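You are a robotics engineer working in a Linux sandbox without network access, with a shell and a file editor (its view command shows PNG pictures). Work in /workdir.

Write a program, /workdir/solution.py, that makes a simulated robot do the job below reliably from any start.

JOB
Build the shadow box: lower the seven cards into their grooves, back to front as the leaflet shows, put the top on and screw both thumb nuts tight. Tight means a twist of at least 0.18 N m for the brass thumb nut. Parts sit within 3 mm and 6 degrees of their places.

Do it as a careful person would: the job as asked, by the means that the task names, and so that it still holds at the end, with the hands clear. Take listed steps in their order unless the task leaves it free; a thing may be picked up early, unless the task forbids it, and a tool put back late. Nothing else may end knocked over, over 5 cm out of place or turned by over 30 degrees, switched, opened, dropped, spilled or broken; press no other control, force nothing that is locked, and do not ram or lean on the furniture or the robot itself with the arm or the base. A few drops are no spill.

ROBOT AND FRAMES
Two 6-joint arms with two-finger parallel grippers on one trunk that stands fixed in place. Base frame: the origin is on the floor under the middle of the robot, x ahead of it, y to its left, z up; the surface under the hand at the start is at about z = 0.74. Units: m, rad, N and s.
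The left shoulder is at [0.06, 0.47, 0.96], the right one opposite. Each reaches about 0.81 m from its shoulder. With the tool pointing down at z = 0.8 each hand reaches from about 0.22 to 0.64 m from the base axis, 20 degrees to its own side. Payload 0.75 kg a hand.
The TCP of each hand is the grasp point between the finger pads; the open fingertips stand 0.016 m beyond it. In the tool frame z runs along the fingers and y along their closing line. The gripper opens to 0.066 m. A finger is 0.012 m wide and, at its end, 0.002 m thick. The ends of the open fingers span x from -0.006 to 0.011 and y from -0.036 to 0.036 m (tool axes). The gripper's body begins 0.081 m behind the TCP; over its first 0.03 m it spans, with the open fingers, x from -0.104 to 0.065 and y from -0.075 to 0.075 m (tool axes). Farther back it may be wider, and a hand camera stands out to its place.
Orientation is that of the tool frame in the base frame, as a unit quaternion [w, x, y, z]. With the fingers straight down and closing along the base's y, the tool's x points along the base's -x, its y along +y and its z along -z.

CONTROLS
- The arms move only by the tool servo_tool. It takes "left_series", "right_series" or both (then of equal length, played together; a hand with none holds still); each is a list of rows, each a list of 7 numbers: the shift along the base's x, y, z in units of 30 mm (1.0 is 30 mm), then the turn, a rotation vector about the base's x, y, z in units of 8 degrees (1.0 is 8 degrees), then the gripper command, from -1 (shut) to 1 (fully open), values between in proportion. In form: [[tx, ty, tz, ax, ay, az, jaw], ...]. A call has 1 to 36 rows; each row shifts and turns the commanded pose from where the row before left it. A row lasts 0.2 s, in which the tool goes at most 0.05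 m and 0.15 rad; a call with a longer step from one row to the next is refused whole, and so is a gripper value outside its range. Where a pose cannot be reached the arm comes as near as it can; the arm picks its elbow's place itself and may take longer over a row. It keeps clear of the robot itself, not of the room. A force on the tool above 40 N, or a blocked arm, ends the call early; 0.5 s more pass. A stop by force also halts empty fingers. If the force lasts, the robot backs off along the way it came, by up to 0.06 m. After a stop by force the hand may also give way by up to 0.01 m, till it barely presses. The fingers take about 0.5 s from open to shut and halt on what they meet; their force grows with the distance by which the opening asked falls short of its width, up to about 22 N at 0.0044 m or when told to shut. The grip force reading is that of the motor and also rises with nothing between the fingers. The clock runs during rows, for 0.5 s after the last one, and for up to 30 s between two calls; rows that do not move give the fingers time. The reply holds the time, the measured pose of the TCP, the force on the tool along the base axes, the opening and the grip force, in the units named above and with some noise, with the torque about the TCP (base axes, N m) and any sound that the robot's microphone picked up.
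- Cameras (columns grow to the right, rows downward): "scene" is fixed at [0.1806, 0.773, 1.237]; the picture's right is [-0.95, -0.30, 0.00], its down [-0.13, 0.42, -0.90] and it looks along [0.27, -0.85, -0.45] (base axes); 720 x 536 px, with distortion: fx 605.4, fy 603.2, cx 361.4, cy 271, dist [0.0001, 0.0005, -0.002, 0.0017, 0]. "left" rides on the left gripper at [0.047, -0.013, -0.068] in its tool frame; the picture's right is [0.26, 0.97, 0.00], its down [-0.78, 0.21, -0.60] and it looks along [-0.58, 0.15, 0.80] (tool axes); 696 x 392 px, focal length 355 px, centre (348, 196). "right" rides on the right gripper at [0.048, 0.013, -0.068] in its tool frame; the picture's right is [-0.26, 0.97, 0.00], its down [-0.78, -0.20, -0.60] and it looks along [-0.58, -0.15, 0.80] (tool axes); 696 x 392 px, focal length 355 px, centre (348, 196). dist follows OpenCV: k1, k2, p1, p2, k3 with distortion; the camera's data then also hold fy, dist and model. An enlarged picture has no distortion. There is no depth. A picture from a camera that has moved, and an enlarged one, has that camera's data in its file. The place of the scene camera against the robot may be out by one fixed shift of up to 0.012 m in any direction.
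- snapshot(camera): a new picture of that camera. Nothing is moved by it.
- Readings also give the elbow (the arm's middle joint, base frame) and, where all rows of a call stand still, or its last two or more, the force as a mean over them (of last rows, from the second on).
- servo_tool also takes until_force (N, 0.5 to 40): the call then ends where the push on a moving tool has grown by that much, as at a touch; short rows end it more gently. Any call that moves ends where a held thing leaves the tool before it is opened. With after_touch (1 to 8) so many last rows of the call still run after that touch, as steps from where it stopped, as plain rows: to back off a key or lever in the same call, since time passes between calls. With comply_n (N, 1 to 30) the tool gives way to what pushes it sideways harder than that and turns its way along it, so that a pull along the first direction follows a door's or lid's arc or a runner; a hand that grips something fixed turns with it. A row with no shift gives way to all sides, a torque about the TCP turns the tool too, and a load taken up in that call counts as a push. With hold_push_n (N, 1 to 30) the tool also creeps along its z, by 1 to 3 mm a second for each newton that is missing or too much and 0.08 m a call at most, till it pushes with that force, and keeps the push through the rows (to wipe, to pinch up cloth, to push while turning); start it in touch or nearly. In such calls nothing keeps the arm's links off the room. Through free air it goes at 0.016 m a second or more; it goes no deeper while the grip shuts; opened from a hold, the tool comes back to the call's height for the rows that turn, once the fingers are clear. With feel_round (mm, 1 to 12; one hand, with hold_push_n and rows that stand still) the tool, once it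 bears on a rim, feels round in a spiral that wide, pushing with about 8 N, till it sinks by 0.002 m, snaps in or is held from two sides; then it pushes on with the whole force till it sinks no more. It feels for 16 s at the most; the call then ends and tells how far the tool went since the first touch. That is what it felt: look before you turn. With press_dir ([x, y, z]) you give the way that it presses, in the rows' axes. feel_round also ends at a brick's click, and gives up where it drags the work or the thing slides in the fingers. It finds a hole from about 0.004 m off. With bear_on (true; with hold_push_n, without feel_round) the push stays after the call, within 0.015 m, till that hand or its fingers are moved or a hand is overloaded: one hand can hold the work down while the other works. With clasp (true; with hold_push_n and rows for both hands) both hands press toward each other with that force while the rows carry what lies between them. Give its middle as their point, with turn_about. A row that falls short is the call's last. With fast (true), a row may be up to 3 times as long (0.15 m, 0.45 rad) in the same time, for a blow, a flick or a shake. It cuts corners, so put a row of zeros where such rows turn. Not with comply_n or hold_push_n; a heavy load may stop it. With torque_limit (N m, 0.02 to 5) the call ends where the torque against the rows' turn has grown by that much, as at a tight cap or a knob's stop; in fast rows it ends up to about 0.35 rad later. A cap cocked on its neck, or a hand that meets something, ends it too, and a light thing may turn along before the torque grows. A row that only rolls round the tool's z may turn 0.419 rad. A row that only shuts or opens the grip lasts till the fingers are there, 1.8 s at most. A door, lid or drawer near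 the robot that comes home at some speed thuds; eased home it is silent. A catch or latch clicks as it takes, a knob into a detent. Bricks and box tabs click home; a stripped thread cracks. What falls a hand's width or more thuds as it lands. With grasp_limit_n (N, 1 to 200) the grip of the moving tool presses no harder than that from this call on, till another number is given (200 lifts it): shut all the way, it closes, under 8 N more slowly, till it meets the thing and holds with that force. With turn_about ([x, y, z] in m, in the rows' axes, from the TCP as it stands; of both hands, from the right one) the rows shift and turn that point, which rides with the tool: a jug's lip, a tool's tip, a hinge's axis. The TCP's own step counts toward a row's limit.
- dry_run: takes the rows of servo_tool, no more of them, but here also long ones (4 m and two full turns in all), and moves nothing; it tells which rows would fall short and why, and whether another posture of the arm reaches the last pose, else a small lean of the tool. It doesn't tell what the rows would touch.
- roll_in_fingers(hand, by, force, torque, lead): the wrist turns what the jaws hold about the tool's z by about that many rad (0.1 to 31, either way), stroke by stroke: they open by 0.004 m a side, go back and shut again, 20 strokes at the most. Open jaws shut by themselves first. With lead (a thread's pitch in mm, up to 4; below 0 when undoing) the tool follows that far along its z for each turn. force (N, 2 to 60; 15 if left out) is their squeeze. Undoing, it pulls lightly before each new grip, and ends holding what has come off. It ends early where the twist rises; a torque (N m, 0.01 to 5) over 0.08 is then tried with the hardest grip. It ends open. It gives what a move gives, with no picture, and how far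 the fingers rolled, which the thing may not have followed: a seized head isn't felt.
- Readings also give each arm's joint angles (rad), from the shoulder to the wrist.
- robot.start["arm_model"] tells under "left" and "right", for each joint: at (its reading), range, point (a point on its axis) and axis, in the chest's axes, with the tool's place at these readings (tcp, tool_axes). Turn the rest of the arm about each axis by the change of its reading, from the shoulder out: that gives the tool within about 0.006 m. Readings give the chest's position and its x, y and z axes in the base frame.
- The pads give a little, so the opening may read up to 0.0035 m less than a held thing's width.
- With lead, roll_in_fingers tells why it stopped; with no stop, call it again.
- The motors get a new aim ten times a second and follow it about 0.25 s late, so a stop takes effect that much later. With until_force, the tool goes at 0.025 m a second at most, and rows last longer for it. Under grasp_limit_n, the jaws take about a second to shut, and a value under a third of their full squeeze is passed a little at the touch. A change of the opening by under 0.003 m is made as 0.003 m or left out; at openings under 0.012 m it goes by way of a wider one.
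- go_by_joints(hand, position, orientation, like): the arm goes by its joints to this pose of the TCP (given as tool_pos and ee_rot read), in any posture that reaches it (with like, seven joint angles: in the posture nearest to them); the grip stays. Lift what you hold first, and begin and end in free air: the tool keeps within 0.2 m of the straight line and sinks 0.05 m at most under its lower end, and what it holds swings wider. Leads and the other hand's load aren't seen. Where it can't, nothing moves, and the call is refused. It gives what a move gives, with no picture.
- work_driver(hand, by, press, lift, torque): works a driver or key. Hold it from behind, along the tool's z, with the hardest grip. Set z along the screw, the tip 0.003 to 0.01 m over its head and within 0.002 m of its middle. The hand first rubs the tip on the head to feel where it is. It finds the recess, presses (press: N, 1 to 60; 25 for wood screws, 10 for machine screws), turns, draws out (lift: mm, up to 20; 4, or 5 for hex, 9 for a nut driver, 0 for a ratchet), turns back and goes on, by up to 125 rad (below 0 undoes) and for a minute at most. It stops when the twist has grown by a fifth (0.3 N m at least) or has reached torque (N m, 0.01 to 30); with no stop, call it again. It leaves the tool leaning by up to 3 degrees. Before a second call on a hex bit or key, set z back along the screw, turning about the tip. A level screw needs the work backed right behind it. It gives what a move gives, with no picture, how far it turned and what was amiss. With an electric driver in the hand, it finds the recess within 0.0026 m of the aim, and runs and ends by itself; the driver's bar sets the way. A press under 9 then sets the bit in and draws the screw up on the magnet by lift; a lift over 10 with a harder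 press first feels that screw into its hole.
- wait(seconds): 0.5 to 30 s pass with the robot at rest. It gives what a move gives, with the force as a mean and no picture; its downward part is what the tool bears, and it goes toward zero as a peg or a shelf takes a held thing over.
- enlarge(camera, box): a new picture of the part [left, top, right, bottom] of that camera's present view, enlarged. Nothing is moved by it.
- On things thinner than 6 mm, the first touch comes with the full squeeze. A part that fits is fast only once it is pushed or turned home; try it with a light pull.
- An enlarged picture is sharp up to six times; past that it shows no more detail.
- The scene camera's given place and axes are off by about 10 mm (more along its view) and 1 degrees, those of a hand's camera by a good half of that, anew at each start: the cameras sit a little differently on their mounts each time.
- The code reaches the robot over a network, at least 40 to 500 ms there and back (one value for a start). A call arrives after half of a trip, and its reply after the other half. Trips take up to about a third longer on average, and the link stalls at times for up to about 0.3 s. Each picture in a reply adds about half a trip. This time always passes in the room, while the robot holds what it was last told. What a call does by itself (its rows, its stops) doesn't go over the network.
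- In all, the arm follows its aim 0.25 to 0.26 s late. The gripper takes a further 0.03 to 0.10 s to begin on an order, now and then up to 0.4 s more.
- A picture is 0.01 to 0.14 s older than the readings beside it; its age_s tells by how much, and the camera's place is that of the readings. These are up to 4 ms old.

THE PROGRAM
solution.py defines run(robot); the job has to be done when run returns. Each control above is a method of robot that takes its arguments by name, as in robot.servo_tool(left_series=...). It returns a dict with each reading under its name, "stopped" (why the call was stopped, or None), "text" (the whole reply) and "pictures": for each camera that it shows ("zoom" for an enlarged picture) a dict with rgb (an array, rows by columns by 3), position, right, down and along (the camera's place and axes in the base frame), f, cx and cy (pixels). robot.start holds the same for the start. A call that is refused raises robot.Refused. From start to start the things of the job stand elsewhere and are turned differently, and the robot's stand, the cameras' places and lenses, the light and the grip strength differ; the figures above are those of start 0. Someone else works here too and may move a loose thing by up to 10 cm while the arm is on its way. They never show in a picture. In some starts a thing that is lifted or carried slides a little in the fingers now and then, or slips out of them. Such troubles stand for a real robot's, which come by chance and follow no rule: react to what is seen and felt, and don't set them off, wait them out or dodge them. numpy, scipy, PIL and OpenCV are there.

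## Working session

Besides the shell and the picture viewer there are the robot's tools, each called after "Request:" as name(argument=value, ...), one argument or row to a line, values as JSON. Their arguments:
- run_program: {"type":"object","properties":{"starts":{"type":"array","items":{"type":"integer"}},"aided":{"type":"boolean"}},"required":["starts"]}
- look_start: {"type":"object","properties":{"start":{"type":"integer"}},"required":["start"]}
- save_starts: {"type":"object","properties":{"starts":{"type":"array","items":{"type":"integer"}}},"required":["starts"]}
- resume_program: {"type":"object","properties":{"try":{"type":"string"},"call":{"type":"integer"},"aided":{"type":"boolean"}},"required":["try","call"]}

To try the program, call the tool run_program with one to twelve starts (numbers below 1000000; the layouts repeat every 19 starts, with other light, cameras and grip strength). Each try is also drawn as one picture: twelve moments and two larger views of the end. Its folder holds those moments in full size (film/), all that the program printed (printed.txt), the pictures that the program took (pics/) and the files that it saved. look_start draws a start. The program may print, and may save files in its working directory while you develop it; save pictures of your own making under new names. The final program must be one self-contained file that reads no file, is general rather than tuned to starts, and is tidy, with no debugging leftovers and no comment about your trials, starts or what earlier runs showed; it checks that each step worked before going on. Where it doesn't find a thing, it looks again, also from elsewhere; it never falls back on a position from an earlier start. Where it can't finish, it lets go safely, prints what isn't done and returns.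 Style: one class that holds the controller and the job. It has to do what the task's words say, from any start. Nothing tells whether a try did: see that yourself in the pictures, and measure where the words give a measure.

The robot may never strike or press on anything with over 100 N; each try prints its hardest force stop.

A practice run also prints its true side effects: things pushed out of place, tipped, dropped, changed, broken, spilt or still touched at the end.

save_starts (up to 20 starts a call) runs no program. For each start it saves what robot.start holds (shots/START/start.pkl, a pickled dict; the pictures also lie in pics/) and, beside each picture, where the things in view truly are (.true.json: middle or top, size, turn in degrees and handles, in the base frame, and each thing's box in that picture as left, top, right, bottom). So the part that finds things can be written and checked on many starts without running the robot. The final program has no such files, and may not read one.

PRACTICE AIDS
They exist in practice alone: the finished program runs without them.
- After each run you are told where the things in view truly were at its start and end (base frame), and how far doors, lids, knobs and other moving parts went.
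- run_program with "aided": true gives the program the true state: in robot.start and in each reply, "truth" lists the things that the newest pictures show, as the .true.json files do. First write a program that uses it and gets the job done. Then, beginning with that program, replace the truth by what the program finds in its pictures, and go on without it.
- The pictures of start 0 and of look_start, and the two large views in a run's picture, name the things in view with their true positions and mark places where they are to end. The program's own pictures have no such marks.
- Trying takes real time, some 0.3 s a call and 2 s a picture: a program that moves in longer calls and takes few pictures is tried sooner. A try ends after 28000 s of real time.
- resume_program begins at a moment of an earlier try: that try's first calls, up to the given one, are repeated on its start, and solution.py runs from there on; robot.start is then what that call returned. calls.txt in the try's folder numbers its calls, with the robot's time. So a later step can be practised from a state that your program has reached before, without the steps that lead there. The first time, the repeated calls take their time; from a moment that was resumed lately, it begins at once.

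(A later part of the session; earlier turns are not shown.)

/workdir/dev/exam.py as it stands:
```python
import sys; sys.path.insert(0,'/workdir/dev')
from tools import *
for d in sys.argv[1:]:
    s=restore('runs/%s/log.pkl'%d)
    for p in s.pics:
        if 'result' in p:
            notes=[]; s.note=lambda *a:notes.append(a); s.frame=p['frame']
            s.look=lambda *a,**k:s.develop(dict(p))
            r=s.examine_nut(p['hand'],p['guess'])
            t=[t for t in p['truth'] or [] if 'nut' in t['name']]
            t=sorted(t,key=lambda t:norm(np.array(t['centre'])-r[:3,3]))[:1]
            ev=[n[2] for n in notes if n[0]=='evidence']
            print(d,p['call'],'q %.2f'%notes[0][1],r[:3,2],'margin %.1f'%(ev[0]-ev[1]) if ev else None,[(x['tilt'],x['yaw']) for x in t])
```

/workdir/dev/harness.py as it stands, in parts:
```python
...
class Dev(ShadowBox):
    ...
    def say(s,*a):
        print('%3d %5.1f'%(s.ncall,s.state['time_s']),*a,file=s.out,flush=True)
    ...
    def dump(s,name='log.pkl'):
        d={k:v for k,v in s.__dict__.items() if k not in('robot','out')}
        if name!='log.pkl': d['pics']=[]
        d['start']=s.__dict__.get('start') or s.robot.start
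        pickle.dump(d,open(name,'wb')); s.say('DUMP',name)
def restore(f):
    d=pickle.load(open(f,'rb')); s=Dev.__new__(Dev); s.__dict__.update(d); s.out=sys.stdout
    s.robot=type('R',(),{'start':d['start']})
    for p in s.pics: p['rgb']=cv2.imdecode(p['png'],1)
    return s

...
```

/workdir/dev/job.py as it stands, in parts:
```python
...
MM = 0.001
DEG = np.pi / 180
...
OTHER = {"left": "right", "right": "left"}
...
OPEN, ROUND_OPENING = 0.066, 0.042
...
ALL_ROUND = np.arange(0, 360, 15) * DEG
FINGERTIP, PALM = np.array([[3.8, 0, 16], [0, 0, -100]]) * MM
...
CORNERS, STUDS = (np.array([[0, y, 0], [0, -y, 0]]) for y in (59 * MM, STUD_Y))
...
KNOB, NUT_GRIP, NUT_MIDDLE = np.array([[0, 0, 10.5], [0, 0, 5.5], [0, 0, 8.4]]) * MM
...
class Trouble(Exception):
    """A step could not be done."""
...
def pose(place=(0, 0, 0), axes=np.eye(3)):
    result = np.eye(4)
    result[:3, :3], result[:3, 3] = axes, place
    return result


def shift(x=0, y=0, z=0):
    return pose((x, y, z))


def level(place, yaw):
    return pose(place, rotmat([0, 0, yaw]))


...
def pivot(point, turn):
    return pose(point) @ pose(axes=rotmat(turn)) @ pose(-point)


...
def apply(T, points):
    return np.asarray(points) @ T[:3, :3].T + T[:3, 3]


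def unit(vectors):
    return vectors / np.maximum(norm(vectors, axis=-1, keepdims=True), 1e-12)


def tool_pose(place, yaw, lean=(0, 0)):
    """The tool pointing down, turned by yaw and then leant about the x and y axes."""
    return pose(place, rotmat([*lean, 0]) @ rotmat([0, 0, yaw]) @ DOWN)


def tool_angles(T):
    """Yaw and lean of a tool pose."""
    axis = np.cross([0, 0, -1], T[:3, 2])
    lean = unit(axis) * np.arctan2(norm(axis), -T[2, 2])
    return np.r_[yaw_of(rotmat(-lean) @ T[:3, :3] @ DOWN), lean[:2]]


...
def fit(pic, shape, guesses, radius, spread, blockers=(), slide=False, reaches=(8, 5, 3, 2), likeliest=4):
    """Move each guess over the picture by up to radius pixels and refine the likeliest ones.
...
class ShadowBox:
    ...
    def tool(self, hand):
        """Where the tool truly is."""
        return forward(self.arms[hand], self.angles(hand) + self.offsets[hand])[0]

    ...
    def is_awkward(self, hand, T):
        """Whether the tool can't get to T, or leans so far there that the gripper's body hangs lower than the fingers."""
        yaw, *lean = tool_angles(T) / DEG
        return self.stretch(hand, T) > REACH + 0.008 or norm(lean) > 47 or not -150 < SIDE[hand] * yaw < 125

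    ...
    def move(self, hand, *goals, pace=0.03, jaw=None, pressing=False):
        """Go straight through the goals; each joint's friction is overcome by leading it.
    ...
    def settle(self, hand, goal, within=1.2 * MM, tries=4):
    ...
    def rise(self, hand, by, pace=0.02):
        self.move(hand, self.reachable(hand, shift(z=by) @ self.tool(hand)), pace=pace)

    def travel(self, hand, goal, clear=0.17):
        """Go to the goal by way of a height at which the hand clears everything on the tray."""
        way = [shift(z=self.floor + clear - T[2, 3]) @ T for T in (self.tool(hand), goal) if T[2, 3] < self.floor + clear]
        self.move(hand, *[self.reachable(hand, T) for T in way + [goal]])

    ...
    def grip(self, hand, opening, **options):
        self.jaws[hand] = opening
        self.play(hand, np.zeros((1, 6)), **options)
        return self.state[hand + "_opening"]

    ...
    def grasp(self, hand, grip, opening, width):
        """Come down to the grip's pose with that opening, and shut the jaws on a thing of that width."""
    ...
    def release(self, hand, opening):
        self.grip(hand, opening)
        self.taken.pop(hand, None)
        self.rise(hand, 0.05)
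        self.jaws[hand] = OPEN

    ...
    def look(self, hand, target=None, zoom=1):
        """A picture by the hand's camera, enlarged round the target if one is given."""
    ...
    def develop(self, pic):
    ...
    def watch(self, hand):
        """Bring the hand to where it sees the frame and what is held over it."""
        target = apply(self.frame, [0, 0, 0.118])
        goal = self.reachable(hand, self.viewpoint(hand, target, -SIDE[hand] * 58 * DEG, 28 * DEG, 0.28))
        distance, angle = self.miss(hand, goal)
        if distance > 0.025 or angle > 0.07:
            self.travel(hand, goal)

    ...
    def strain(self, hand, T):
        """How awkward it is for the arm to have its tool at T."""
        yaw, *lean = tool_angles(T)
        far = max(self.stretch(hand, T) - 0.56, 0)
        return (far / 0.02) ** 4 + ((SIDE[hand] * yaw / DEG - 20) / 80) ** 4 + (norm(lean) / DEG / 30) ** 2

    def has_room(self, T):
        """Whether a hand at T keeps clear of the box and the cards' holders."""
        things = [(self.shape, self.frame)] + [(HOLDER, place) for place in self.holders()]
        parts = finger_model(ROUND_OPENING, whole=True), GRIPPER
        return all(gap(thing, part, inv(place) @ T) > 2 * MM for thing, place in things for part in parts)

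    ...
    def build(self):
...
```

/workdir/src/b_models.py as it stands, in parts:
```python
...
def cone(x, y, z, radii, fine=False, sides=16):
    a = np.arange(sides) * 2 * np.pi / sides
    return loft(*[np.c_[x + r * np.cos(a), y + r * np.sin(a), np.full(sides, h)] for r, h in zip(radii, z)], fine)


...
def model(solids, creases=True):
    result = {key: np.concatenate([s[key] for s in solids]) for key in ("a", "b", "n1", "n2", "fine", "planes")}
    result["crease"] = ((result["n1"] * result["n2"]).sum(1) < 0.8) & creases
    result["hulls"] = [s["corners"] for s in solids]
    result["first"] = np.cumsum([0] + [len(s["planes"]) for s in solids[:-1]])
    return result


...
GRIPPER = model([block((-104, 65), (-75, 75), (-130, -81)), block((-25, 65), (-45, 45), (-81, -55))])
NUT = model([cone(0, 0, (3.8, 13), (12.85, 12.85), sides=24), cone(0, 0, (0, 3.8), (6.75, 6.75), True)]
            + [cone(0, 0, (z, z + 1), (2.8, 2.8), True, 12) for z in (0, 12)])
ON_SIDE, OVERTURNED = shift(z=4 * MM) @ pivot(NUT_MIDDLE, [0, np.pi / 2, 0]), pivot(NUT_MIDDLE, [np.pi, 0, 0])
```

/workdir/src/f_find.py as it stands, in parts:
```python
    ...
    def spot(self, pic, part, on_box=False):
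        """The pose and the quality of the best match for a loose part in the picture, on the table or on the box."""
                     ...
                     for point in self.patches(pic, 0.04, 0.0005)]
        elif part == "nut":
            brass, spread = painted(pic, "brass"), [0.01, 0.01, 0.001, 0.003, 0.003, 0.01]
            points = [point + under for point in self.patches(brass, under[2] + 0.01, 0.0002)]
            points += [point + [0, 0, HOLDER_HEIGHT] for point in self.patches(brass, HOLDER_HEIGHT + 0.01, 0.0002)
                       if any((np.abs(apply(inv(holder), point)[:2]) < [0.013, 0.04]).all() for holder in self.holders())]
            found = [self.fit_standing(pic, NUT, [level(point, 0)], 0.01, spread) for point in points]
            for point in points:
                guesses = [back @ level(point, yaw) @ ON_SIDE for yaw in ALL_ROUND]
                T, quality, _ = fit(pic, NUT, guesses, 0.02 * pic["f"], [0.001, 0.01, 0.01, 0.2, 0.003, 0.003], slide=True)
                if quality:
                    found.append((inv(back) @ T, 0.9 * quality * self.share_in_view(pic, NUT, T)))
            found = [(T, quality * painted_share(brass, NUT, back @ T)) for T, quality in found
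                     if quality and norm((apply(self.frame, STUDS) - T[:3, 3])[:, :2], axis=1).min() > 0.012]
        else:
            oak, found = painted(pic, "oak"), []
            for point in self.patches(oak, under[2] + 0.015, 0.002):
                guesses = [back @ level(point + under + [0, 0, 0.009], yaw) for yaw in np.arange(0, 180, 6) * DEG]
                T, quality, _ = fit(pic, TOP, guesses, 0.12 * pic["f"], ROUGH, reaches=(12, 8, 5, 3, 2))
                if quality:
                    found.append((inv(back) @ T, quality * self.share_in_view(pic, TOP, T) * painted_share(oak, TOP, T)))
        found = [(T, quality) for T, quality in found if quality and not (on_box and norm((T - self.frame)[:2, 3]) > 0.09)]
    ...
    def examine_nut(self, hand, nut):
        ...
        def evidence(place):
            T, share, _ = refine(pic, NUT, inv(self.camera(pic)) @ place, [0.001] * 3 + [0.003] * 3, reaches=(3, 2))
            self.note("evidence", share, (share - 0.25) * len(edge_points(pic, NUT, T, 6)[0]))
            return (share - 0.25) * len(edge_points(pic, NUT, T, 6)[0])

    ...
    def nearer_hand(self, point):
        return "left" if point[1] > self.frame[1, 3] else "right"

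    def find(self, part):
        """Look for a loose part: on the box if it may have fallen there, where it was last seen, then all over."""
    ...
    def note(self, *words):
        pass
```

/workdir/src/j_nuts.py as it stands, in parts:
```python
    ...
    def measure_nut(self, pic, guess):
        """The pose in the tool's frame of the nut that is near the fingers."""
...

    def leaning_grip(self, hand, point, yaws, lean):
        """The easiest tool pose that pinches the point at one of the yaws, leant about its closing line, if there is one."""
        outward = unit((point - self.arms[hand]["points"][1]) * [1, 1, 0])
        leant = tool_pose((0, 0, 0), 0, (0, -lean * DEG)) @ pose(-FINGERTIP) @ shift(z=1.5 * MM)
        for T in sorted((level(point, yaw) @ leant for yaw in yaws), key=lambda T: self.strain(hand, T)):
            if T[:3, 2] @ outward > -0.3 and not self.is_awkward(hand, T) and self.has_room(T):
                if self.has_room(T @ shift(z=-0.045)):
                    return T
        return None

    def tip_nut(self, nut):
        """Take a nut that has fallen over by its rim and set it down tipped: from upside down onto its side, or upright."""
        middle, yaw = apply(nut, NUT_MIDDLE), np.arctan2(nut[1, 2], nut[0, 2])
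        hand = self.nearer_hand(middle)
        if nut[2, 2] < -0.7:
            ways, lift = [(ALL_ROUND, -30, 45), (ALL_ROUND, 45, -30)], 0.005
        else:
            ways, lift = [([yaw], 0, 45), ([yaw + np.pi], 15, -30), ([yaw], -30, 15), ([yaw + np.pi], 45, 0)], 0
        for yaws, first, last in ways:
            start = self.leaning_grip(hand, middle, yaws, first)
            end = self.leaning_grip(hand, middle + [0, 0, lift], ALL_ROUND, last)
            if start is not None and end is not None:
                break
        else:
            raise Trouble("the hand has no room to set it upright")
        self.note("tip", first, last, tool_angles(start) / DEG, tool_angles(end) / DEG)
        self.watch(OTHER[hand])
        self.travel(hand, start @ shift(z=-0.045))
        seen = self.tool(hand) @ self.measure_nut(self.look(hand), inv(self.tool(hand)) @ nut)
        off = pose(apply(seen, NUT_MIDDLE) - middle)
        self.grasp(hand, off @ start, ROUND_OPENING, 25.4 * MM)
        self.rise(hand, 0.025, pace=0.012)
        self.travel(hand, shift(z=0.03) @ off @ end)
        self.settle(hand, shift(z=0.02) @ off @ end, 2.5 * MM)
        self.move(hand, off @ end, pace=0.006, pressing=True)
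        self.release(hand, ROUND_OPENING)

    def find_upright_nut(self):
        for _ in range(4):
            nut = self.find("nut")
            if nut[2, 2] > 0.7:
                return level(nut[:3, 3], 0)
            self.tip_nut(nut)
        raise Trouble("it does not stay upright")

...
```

View /workdir/pics/a.png

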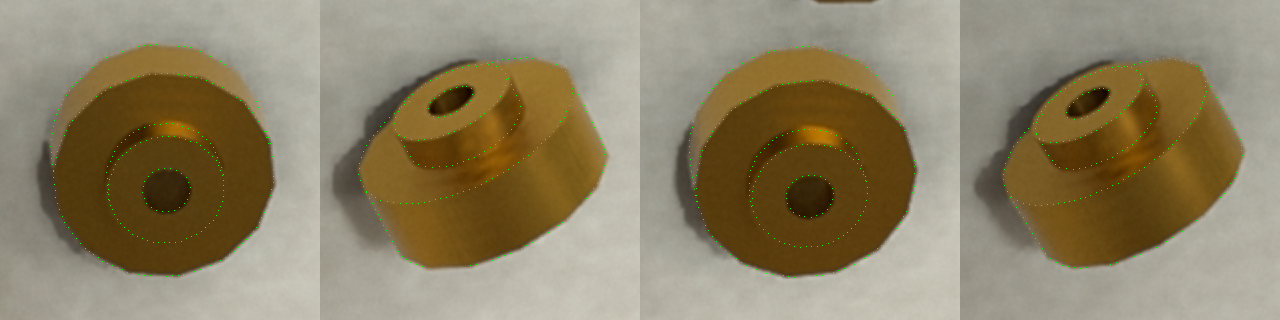

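```bash
cd /workdir && python3 - <<'E'
def sub(f,a,b):
    s=open(f).read(); assert s.count(a)==1,(f,a,s.count(a)); open(f,'w').write(s.replace(a,b))
def between(f,a,b,new):
    s=open(f).read(); i=s.index(a); j=s.index(b,i); open(f,'w').write(s[:i]+new+s[j:])
between('src/b_models.py','NUT = model(','ON_SIDE,','''NUT = model([cone(0, 0, (3.8, 13), (12.85, 12.85), sides=24), cone(0, 0, (-0.2, 3.8), (7.1, 7.1), True)]
            + [cone(0, 0, (z, z + 1), (2.8, 2.8), True, 12) for z in (-0.2, 12)])
''')
sub('src/f_find.py','[0.001] * 3 + [0.003] * 3, reaches=(3, 2))','[0.003] * 3 + [0.03] * 3, reaches=(5, 3, 2))')
between('src/j_nuts.py','    def leaning_grip','    def find_upright_nut','''    def leaning_grip(self, hand, point, yaws, lean):
        """The easiest tool pose that pinches the point at one of the yaws, leant about its closing line, if there is one.

        It leans sideways, since the wrist locks where the tool leans far toward the shoulder or away from it.
        """
        outward = unit((point - self.arms[hand]["points"][1]) * [1, 1, 0])
        leant = tool_pose((0, 0, 0), 0, (0, -lean * DEG)) @ pose(-FINGERTIP) @ shift(z=1.5 * MM)
        for T in sorted((level(point, yaw) @ leant for yaw in yaws), key=lambda T: self.strain(hand, T)):
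            if abs(T[:3, 2] @ outward) < 0.35 and not self.is_awkward(hand, T):
                if self.has_room(T) and self.has_room(T @ shift(z=-0.045)):
                    return T
        return None

    def tip_nut(self, nut):
        """Take a fallen nut by its rim and set it down tipped over: from upside down to its side, from there upright."""
        middle, yaw = apply(nut, NUT_MIDDLE), np.arctan2(nut[1, 2], nut[0, 2])
        hand, upside_down = self.nearer_hand(middle), nut[2, 2] < -0.7
        turn, lift = (75, 0.007) if upside_down else (45, 0)
        leans = [(first, last) for first in (0, 15, -15, 30, -30, 45) for last in (first + turn, first - turn)]
        for first, last in [pair for pair in leans if -30 <= pair[1] <= 45]:
            start = self.leaning_grip(hand, middle, ALL_ROUND if upside_down else [yaw + np.pi * (last < first)], first)
            end = self.leaning_grip(hand, middle + [0, 0, lift], ALL_ROUND, last)
            if start is not None and end is not None:
                break
        else:
            raise Trouble("the hand has no room to set it upright")
        self.note("tip", first, last, tool_angles(start) / DEG, tool_angles(end) / DEG)
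        self.watch(OTHER[hand])
        self.travel(hand, start @ shift(z=-0.045))
        seen = self.tool(hand) @ self.measure_nut(self.look(hand), inv(self.tool(hand)) @ nut)
        off = pose(apply(seen, NUT_MIDDLE) - middle)
        self.grasp(hand, off @ start, ROUND_OPENING, 25.4 * MM)
        self.rise(hand, 0.025, pace=0.012)
        self.travel(hand, shift(z=0.03) @ off @ end)
        self.settle(hand, shift(z=0.02) @ off @ end, 2.5 * MM)
        self.move(hand, off @ end, pace=0.006, pressing=True)
        self.release(hand, ROUND_OPENING)

''')
E
python3 dev/build.py; python3 dev/exam.py 044_start1; grep -h -B3 -E "RESULT" runs/044_start1/log.txt | grep -E "find|RESULT" | cut -c1-150
```

```text
044_start1 24 q 0.82 [-0.  0.  1.] margin 21.5 [(0, 90.0)]
044_start1 53 q 0.81 [0. 0. 1.] margin 21.8 [(0, 98.0)]
044_start1 85 q 0.61 [-0.97 -0.25  0.  ] margin 26.0 [(90, -75.0)]
044_start1 104 q 0.48 [ 0. -0. -1.] margin -24.2 [(180, 8.0)]
044_start1 136 q 0.63 [ 0.97  0.23 -0.  ] margin 37.3 [(90, 104.0)]
044_start1 156 q 0.79 [0. 0. 1.] margin 20.9 [(0, 128.0)]
044_start1 185 q 0.81 [0. 0. 1.] margin 20.4 [(0, 128.0)]
044_start1 219 q 0.63 [-0.97 -0.25  0.  ] margin 25.0 [(90, -76.0)]
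044_start1 271 q 0.66 [-0.  0.  1.] margin 22.1 [(0, 90.0)]
044_start1 290 q 0.65 [ 0.97  0.26 -0.  ] margin 37.8 [(90, 105.0)]
044_start1 327 q 0.67 [ 0.97  0.25 -0.  ] margin 36.1 [(90, 105.0)]
044_start1 363 q 0.80 [-0.  0.  1.] margin 21.2 [(0, 90.0)]
044_start1 383 q 0.80 [0. 0. 1.] margin 24.0 [(0, 135.0)]
044_start1 406 q 0.58 [-1.   -0.01  0.  ] margin 21.8 [(90, -89.0)]
 23  47.2 find nut 0.781 [ 609.43 -302.27  742.79   -0.      0.     -0.  ]
 24  47.2 RESULT [-0.  0.  1.] [ 610.03 -302.14  751.47] TRUTH [([0.605, -0.3, 0.751], 0, 90.0)]
 52 111.7 find nut 0.694 [ 610.43 -301.49  742.81   -0.      0.     -0.  ]
 53 111.7 RESULT [0. 0. 1.] [ 609.62 -301.18  750.84] TRUTH [([0.604, -0.3, 0.751], 0, 98.0)]
 84 175.0 find nut 0.664 [ 613.09 -298.75  755.26  118.83   15.35 -118.81]
 85 175.0 RESULT [-0.97 -0.25  0.  ] [ 606.2  -300.48  754.68] TRUTH [([0.603, -0.298, 0.757], 90, -75.0)]
103 213.5 find nut 0.461 [ 598.28 -304.9   742.79   -0.      0.     -0.  ]
104 213.5 RESULT [-0.  0.  1.] [ 599.66 -304.87  750.56] TRUTH [([0.596, -0.303, 0.751], 180, 8.0)]
135 276.3 find nut 0.6 [ 607.88 -306.4   755.05  118.94   15.14 -118.93]
136 276.3 RESULT [-0.97 -0.23  0.  ] [ 600.21 -307.51  754.44] TRUTH [([0.593, -0.306, 0.757], 90, 104.0)]
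155 316.6 find nut 0.688 [ 589.2  -309.62  742.83   -0.      0.      0.  ]
156 316.6 RESULT [0. 0. 1.] [ 589.61 -309.37  751.15] TRUTH [([0.585, -0.308, 0.751], 0, 128.0)]
184 380.2 find nut 0.787 [ 588.59 -310.02  742.8    -0.      0.     -0.  ]
185 380.2 RESULT [0. 0. 1.] [ 589.19 -309.82  751.36] TRUTH [([0.584, -0.308, 0.751], 0, 128.0)]
218 445.4 find nut 0.676 [ 576.09 -313.3   755.28  -11.02   89.03   11.03]
219 445.4 RESULT [-0.97 -0.25  0.  ] [ 585.47 -310.73  754.83] TRUTH [([0.582, -0.308, 0.757], 90, -76.0)]
270 526.8 find nut 0.575 [ 572.77 -313.43  742.79   -0.      0.     -0.  ]
271 526.8 RESULT [-0.  0.  1.] [ 574.07 -312.77  750.28] TRUTH [([0.57, -0.311, 0.751], 180, -8.0)]
289 571.3 find nut 0.568 [ 583.89 -310.36  755.3   118.72   15.52 -118.71]
290 571.3 RESULT [-0.97 -0.26  0.  ] [ 577.7  -312.27  754.57] TRUTH [([0.57, -0.311, 0.757], 90, 105.0)]
326 634.6 find nut 0.52 [ 584.89 -311.77  755.42  122.37    8.81 -122.37]
327 634.6 RESULT [-0.97 -0.25  0.  ] [ 577.57 -311.81  754.53] TRUTH [([0.57, -0.31, 0.757], 90, 105.0)]
362 697.6 find nut 0.783 [ 539.98 -301.42  742.82   -0.      0.      0.42]
363 697.6 RESULT [-0.  0.  1.] [ 540.27 -301.41  751.8 ] TRUTH [([0.535, -0.3, 0.751], 0, 90.0)]
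382 740.7 find nut 0.68 [ 564.77 -317.82  742.8    -0.      0.     -0.  ]
383 740.7 RESULT [0. 0. 1.] [ 565.62 -317.85  751.5 ] TRUTH [([0.56, -0.316, 0.751], 0, 135.0)]
405 788.1 find nut 0.68 [ 555.3  -317.9   755.29   -0.05   89.53    0.05]
406 788.1 RESULT [-1.   -0.01  0.  ] [ 564.21 -317.29  754.98] TRUTH [([0.561, -0.316, 0.757], 90, -89.0)]
```

```bash
cd /workdir && python3 - <<'E'
def sub(f,a,b):
    s=open(f).read(); assert s.count(a)==1,(f,a,s.count(a)); open(f,'w').write(s.replace(a,b))
def between(f,a,b,new):
    s=open(f).read(); i=s.index(a); j=s.index(b,i); open(f,'w').write(s[:i]+new+s[j:])
s=open('src/b_models.py').read(); s=s[:s.index('ON_SIDE,')]
s+='''
# A nut turned over about its middle, and the ways in which a fallen one can lie.
OVERTURNED = pivot(NUT_MIDDLE, [np.pi, 0, 0])
FALLEN = [level([0, 0, 4 * MM], yaw) @ pivot(NUT_MIDDLE, [0, np.pi / 2, 0]) for yaw in ALL_ROUND]
FALLEN += [shift(z=-3.8 * MM) @ OVERTURNED]
'''
open('src/b_models.py','w').write(s)
between('src/f_find.py','''                guesses = [back @ level(point, yaw) @ ON_SIDE''','''                if quality:
                    found.append((inv(back) @ T, 0.9''','''                guesses = [back @ pose(point) @ lie for lie in FALLEN]
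                T, quality, _ = fit(pic, NUT, guesses, 0.02 * pic["f"], [0.002] * 3 + [0.05] * 3, slide=True)
''')
E
python3 dev/build.py; python3 dev/exam.py 044_start1 044_start0
cat > t.py <<'E'
import sys; sys.path.insert(0,'dev')
from tools import *
s=restore('runs/044_start1/log.pkl')
for a,p in zip(s.pics,s.pics[1:]):
    if 'result' in p:
        s.frame=a['frame']; t=time.time(); T,q=s.spot(s.develop(a),'nut'); print(p['call'],'%.2f'%q,T[:3,2],apply(T,NUT_MIDDLE)/MM,'%.2fs'%(time.time()-t))
E
python3 t.py
cat > dev/devflip2.py <<'E'
import sys,os; sys.path.insert(0,'/workdir/dev')
from harness import *
START=int(os.getcwd().split('start')[-1])
PLAN={200:'flip',201:'flip',202:'flip',203:'flip',204:'side',205:'side',206:.0,207:.2,208:.4,209:.55,210:.7,211:.1}
class D(Dev):
    only=None; forcing=False; done=False; what=None
    def patches(s,pic,h,least):
        r=super().patches(pic,h,least)
        return [p for p in r if s.only is None or norm((p-s.only)[:2])<0.035]
    def leaning_grip(s,hand,point,yaws,lean):
        if s.forcing: lean={-30:-33,45:46.9}.get(lean,lean)
        return super().leaning_grip(hand,point,yaws,lean)
    def examine_nut(s,hand,nut):
        s.tag='examine'; r=super().examine_nut(hand,nut); s.tag=''
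        s.pics[-1]['guess']=nut; s.pics[-1]['result']=r
        t=[t for t in s.state.get('truth') or [] if 'nut' in t['name']]
        t=sorted(t,key=lambda t:norm(np.array(t['centre'])-r[:3,3]))[:1]
        s.say('RESULT',r[:3,2],apply(r,NUT_MIDDLE)/MM,'TRUTH',[(x['centre'],x['tilt'],x['yaw']) for x in t])
        return r
    def overturn(s,limit):
        for _ in range(5):
            nut=s.find('nut'); s.only=apply(nut,NUT_MIDDLE)
            if nut[2,2]<limit: return
            s.forcing=nut[2,2]>0.7
            try: s.tip_nut(nut@OVERTURNED)
            finally: s.forcing=False
    def put_nut_on(s,side):
        s.what=side; plan=PLAN.get(START)
        if isinstance(plan,str) and not s.done:
            s.done=True; s.say('INDUCED')
            try: s.overturn(-.7 if plan=='flip' else .3)
            finally: s.only=None; s.say('INDUCED END')
        return super().put_nut_on(side)
    def carry(s,hand,goal):
        plan=PLAN.get(START)
        if isinstance(plan,float) and s.what=='left' and not s.done:
            s.done=True; s.rise(hand,0.025,pace=.012); s.rise(hand,goal[2,3]-s.tool(hand)[2,3],pace=.03)
            path=between(s.tool(hand),goal,.005); s.move(hand,tool_pose(path[int(plan*len(path))][:3,3],0,(.9,0))); s.say('INDUCED')
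            s.grip(hand,.045); s.grip(hand,0); s.move(hand,goal)
        return super().carry(hand,goal)
def run(robot):
    s=D(robot)
    try: s.build()
    finally: s.dump()
E
cp dev/devflip2.py solution.py
```

```text
044_start1 24 q 0.82 [-0.  0.  1.] margin 21.5 [(0, 90.0)]
044_start1 53 q 0.81 [0. 0. 1.] margin 21.8 [(0, 98.0)]
044_start1 85 q 0.63 [-0.97 -0.25  0.01] margin 25.2 [(90, -75.0)]
044_start1 104 q 0.64 [ 0. -0. -1.] margin 25.0 [(180, 8.0)]
044_start1 136 q 0.65 [ 0.97  0.23 -0.01] margin 37.1 [(90, 104.0)]
044_start1 156 q 0.79 [0. 0. 1.] margin 20.9 [(0, 128.0)]
044_start1 185 q 0.81 [0. 0. 1.] margin 20.4 [(0, 128.0)]
044_start1 219 q 0.65 [-0.97 -0.25  0.01] margin 23.8 [(90, -76.0)]
044_start1 271 q 0.66 [-0.  0.  1.] margin 22.1 [(0, 90.0)]
044_start1 290 q 0.67 [ 0.97  0.26 -0.01] margin 37.4 [(90, 105.0)]
044_start1 327 q 0.69 [ 0.97  0.25 -0.01] margin 35.9 [(90, 105.0)]
044_start1 363 q 0.80 [-0.  0.  1.] margin 21.2 [(0, 90.0)]
044_start1 383 q 0.80 [0. 0. 1.] margin 24.0 [(0, 135.0)]
044_start1 406 q 0.58 [-1.   -0.01  0.  ] margin 21.3 [(90, -89.0)]
044_start0 30 q 0.79 [-0.  0.  1.] margin 22.0 [(0, 154.0)]
044_start0 49 q 0.63 [-0.87 -0.49  0.  ] margin 26.5 [(90, -60.0)]
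044_start0 68 q 0.67 [-0.87 -0.5   0.  ] margin 23.2 [(90, -60.0)]
044_start0 87 q 0.68 [-0.87 -0.5   0.  ] margin 24.0 [(90, -60.0)]
044_start0 102 q 0.63 [-0.87 -0.49  0.  ] margin 23.6 [(90, -60.0)]
044_start0 115 q 0.50 [-0.87 -0.49  0.  ] margin 29.2 [(90, -60.0)]
24 0.78 [0. 0. 1.] [ 609.42 -302.28  751.19] 0.16s
53 0.72 [0. 0. 1.] [ 610.45 -301.46  751.21] 0.15s
85 0.66 [-0.97 -0.25 -0.01] [ 605.57 -300.96  754.09] 0.15s
104 0.53 [-0.  0.  1.] [ 538.98 -301.84  751.37] 0.15s
136 0.73 [-0.  0.  1.] [ 539.8  -302.32  751.25] 0.15s
156 0.69 [0. 0. 1.] [ 589.21 -309.58  751.23] 0.15s
185 0.79 [0. 0. 1.] [ 588.6  -310.03  751.2 ] 0.14s
219 0.79 [0. 0. 1.] [ 539.15 -302.16  751.25] 0.14s
271 0.74 [0. 0. 1.] [ 539.49 -302.11  751.25] 0.12s
290 0.77 [-0.  0.  1.] [ 539.12 -301.84  751.23] 0.13s
327 0.71 [-0.  0.  1.] [ 539.8  -302.25  751.3 ] 0.14s
363 0.78 [0. 0. 1.] [ 539.99 -301.44  751.22] 0.11s
383 0.68 [ 0. -0.  1.] [ 564.77 -317.83  751.2 ] 0.15s
406 0.69 [-1.   -0.   -0.01] [ 564.24 -317.95  754.19] 0.15s
```

```bash
cd /workdir && python3 - <<'E'
def sub(f,a,b):
    s=open(f).read(); assert s.count(a)==1,(f,a,s.count(a)); open(f,'w').write(s.replace(a,b))
sub('src/f_find.py','norm((apply(self.frame, STUDS) - T[:3, 3])[:, :2], axis=1)','norm((apply(self.frame, STUDS) - apply(T, NUT_MIDDLE))[:, :2], axis=1)')
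E
python3 dev/build.py
```

```text
(no output)
```

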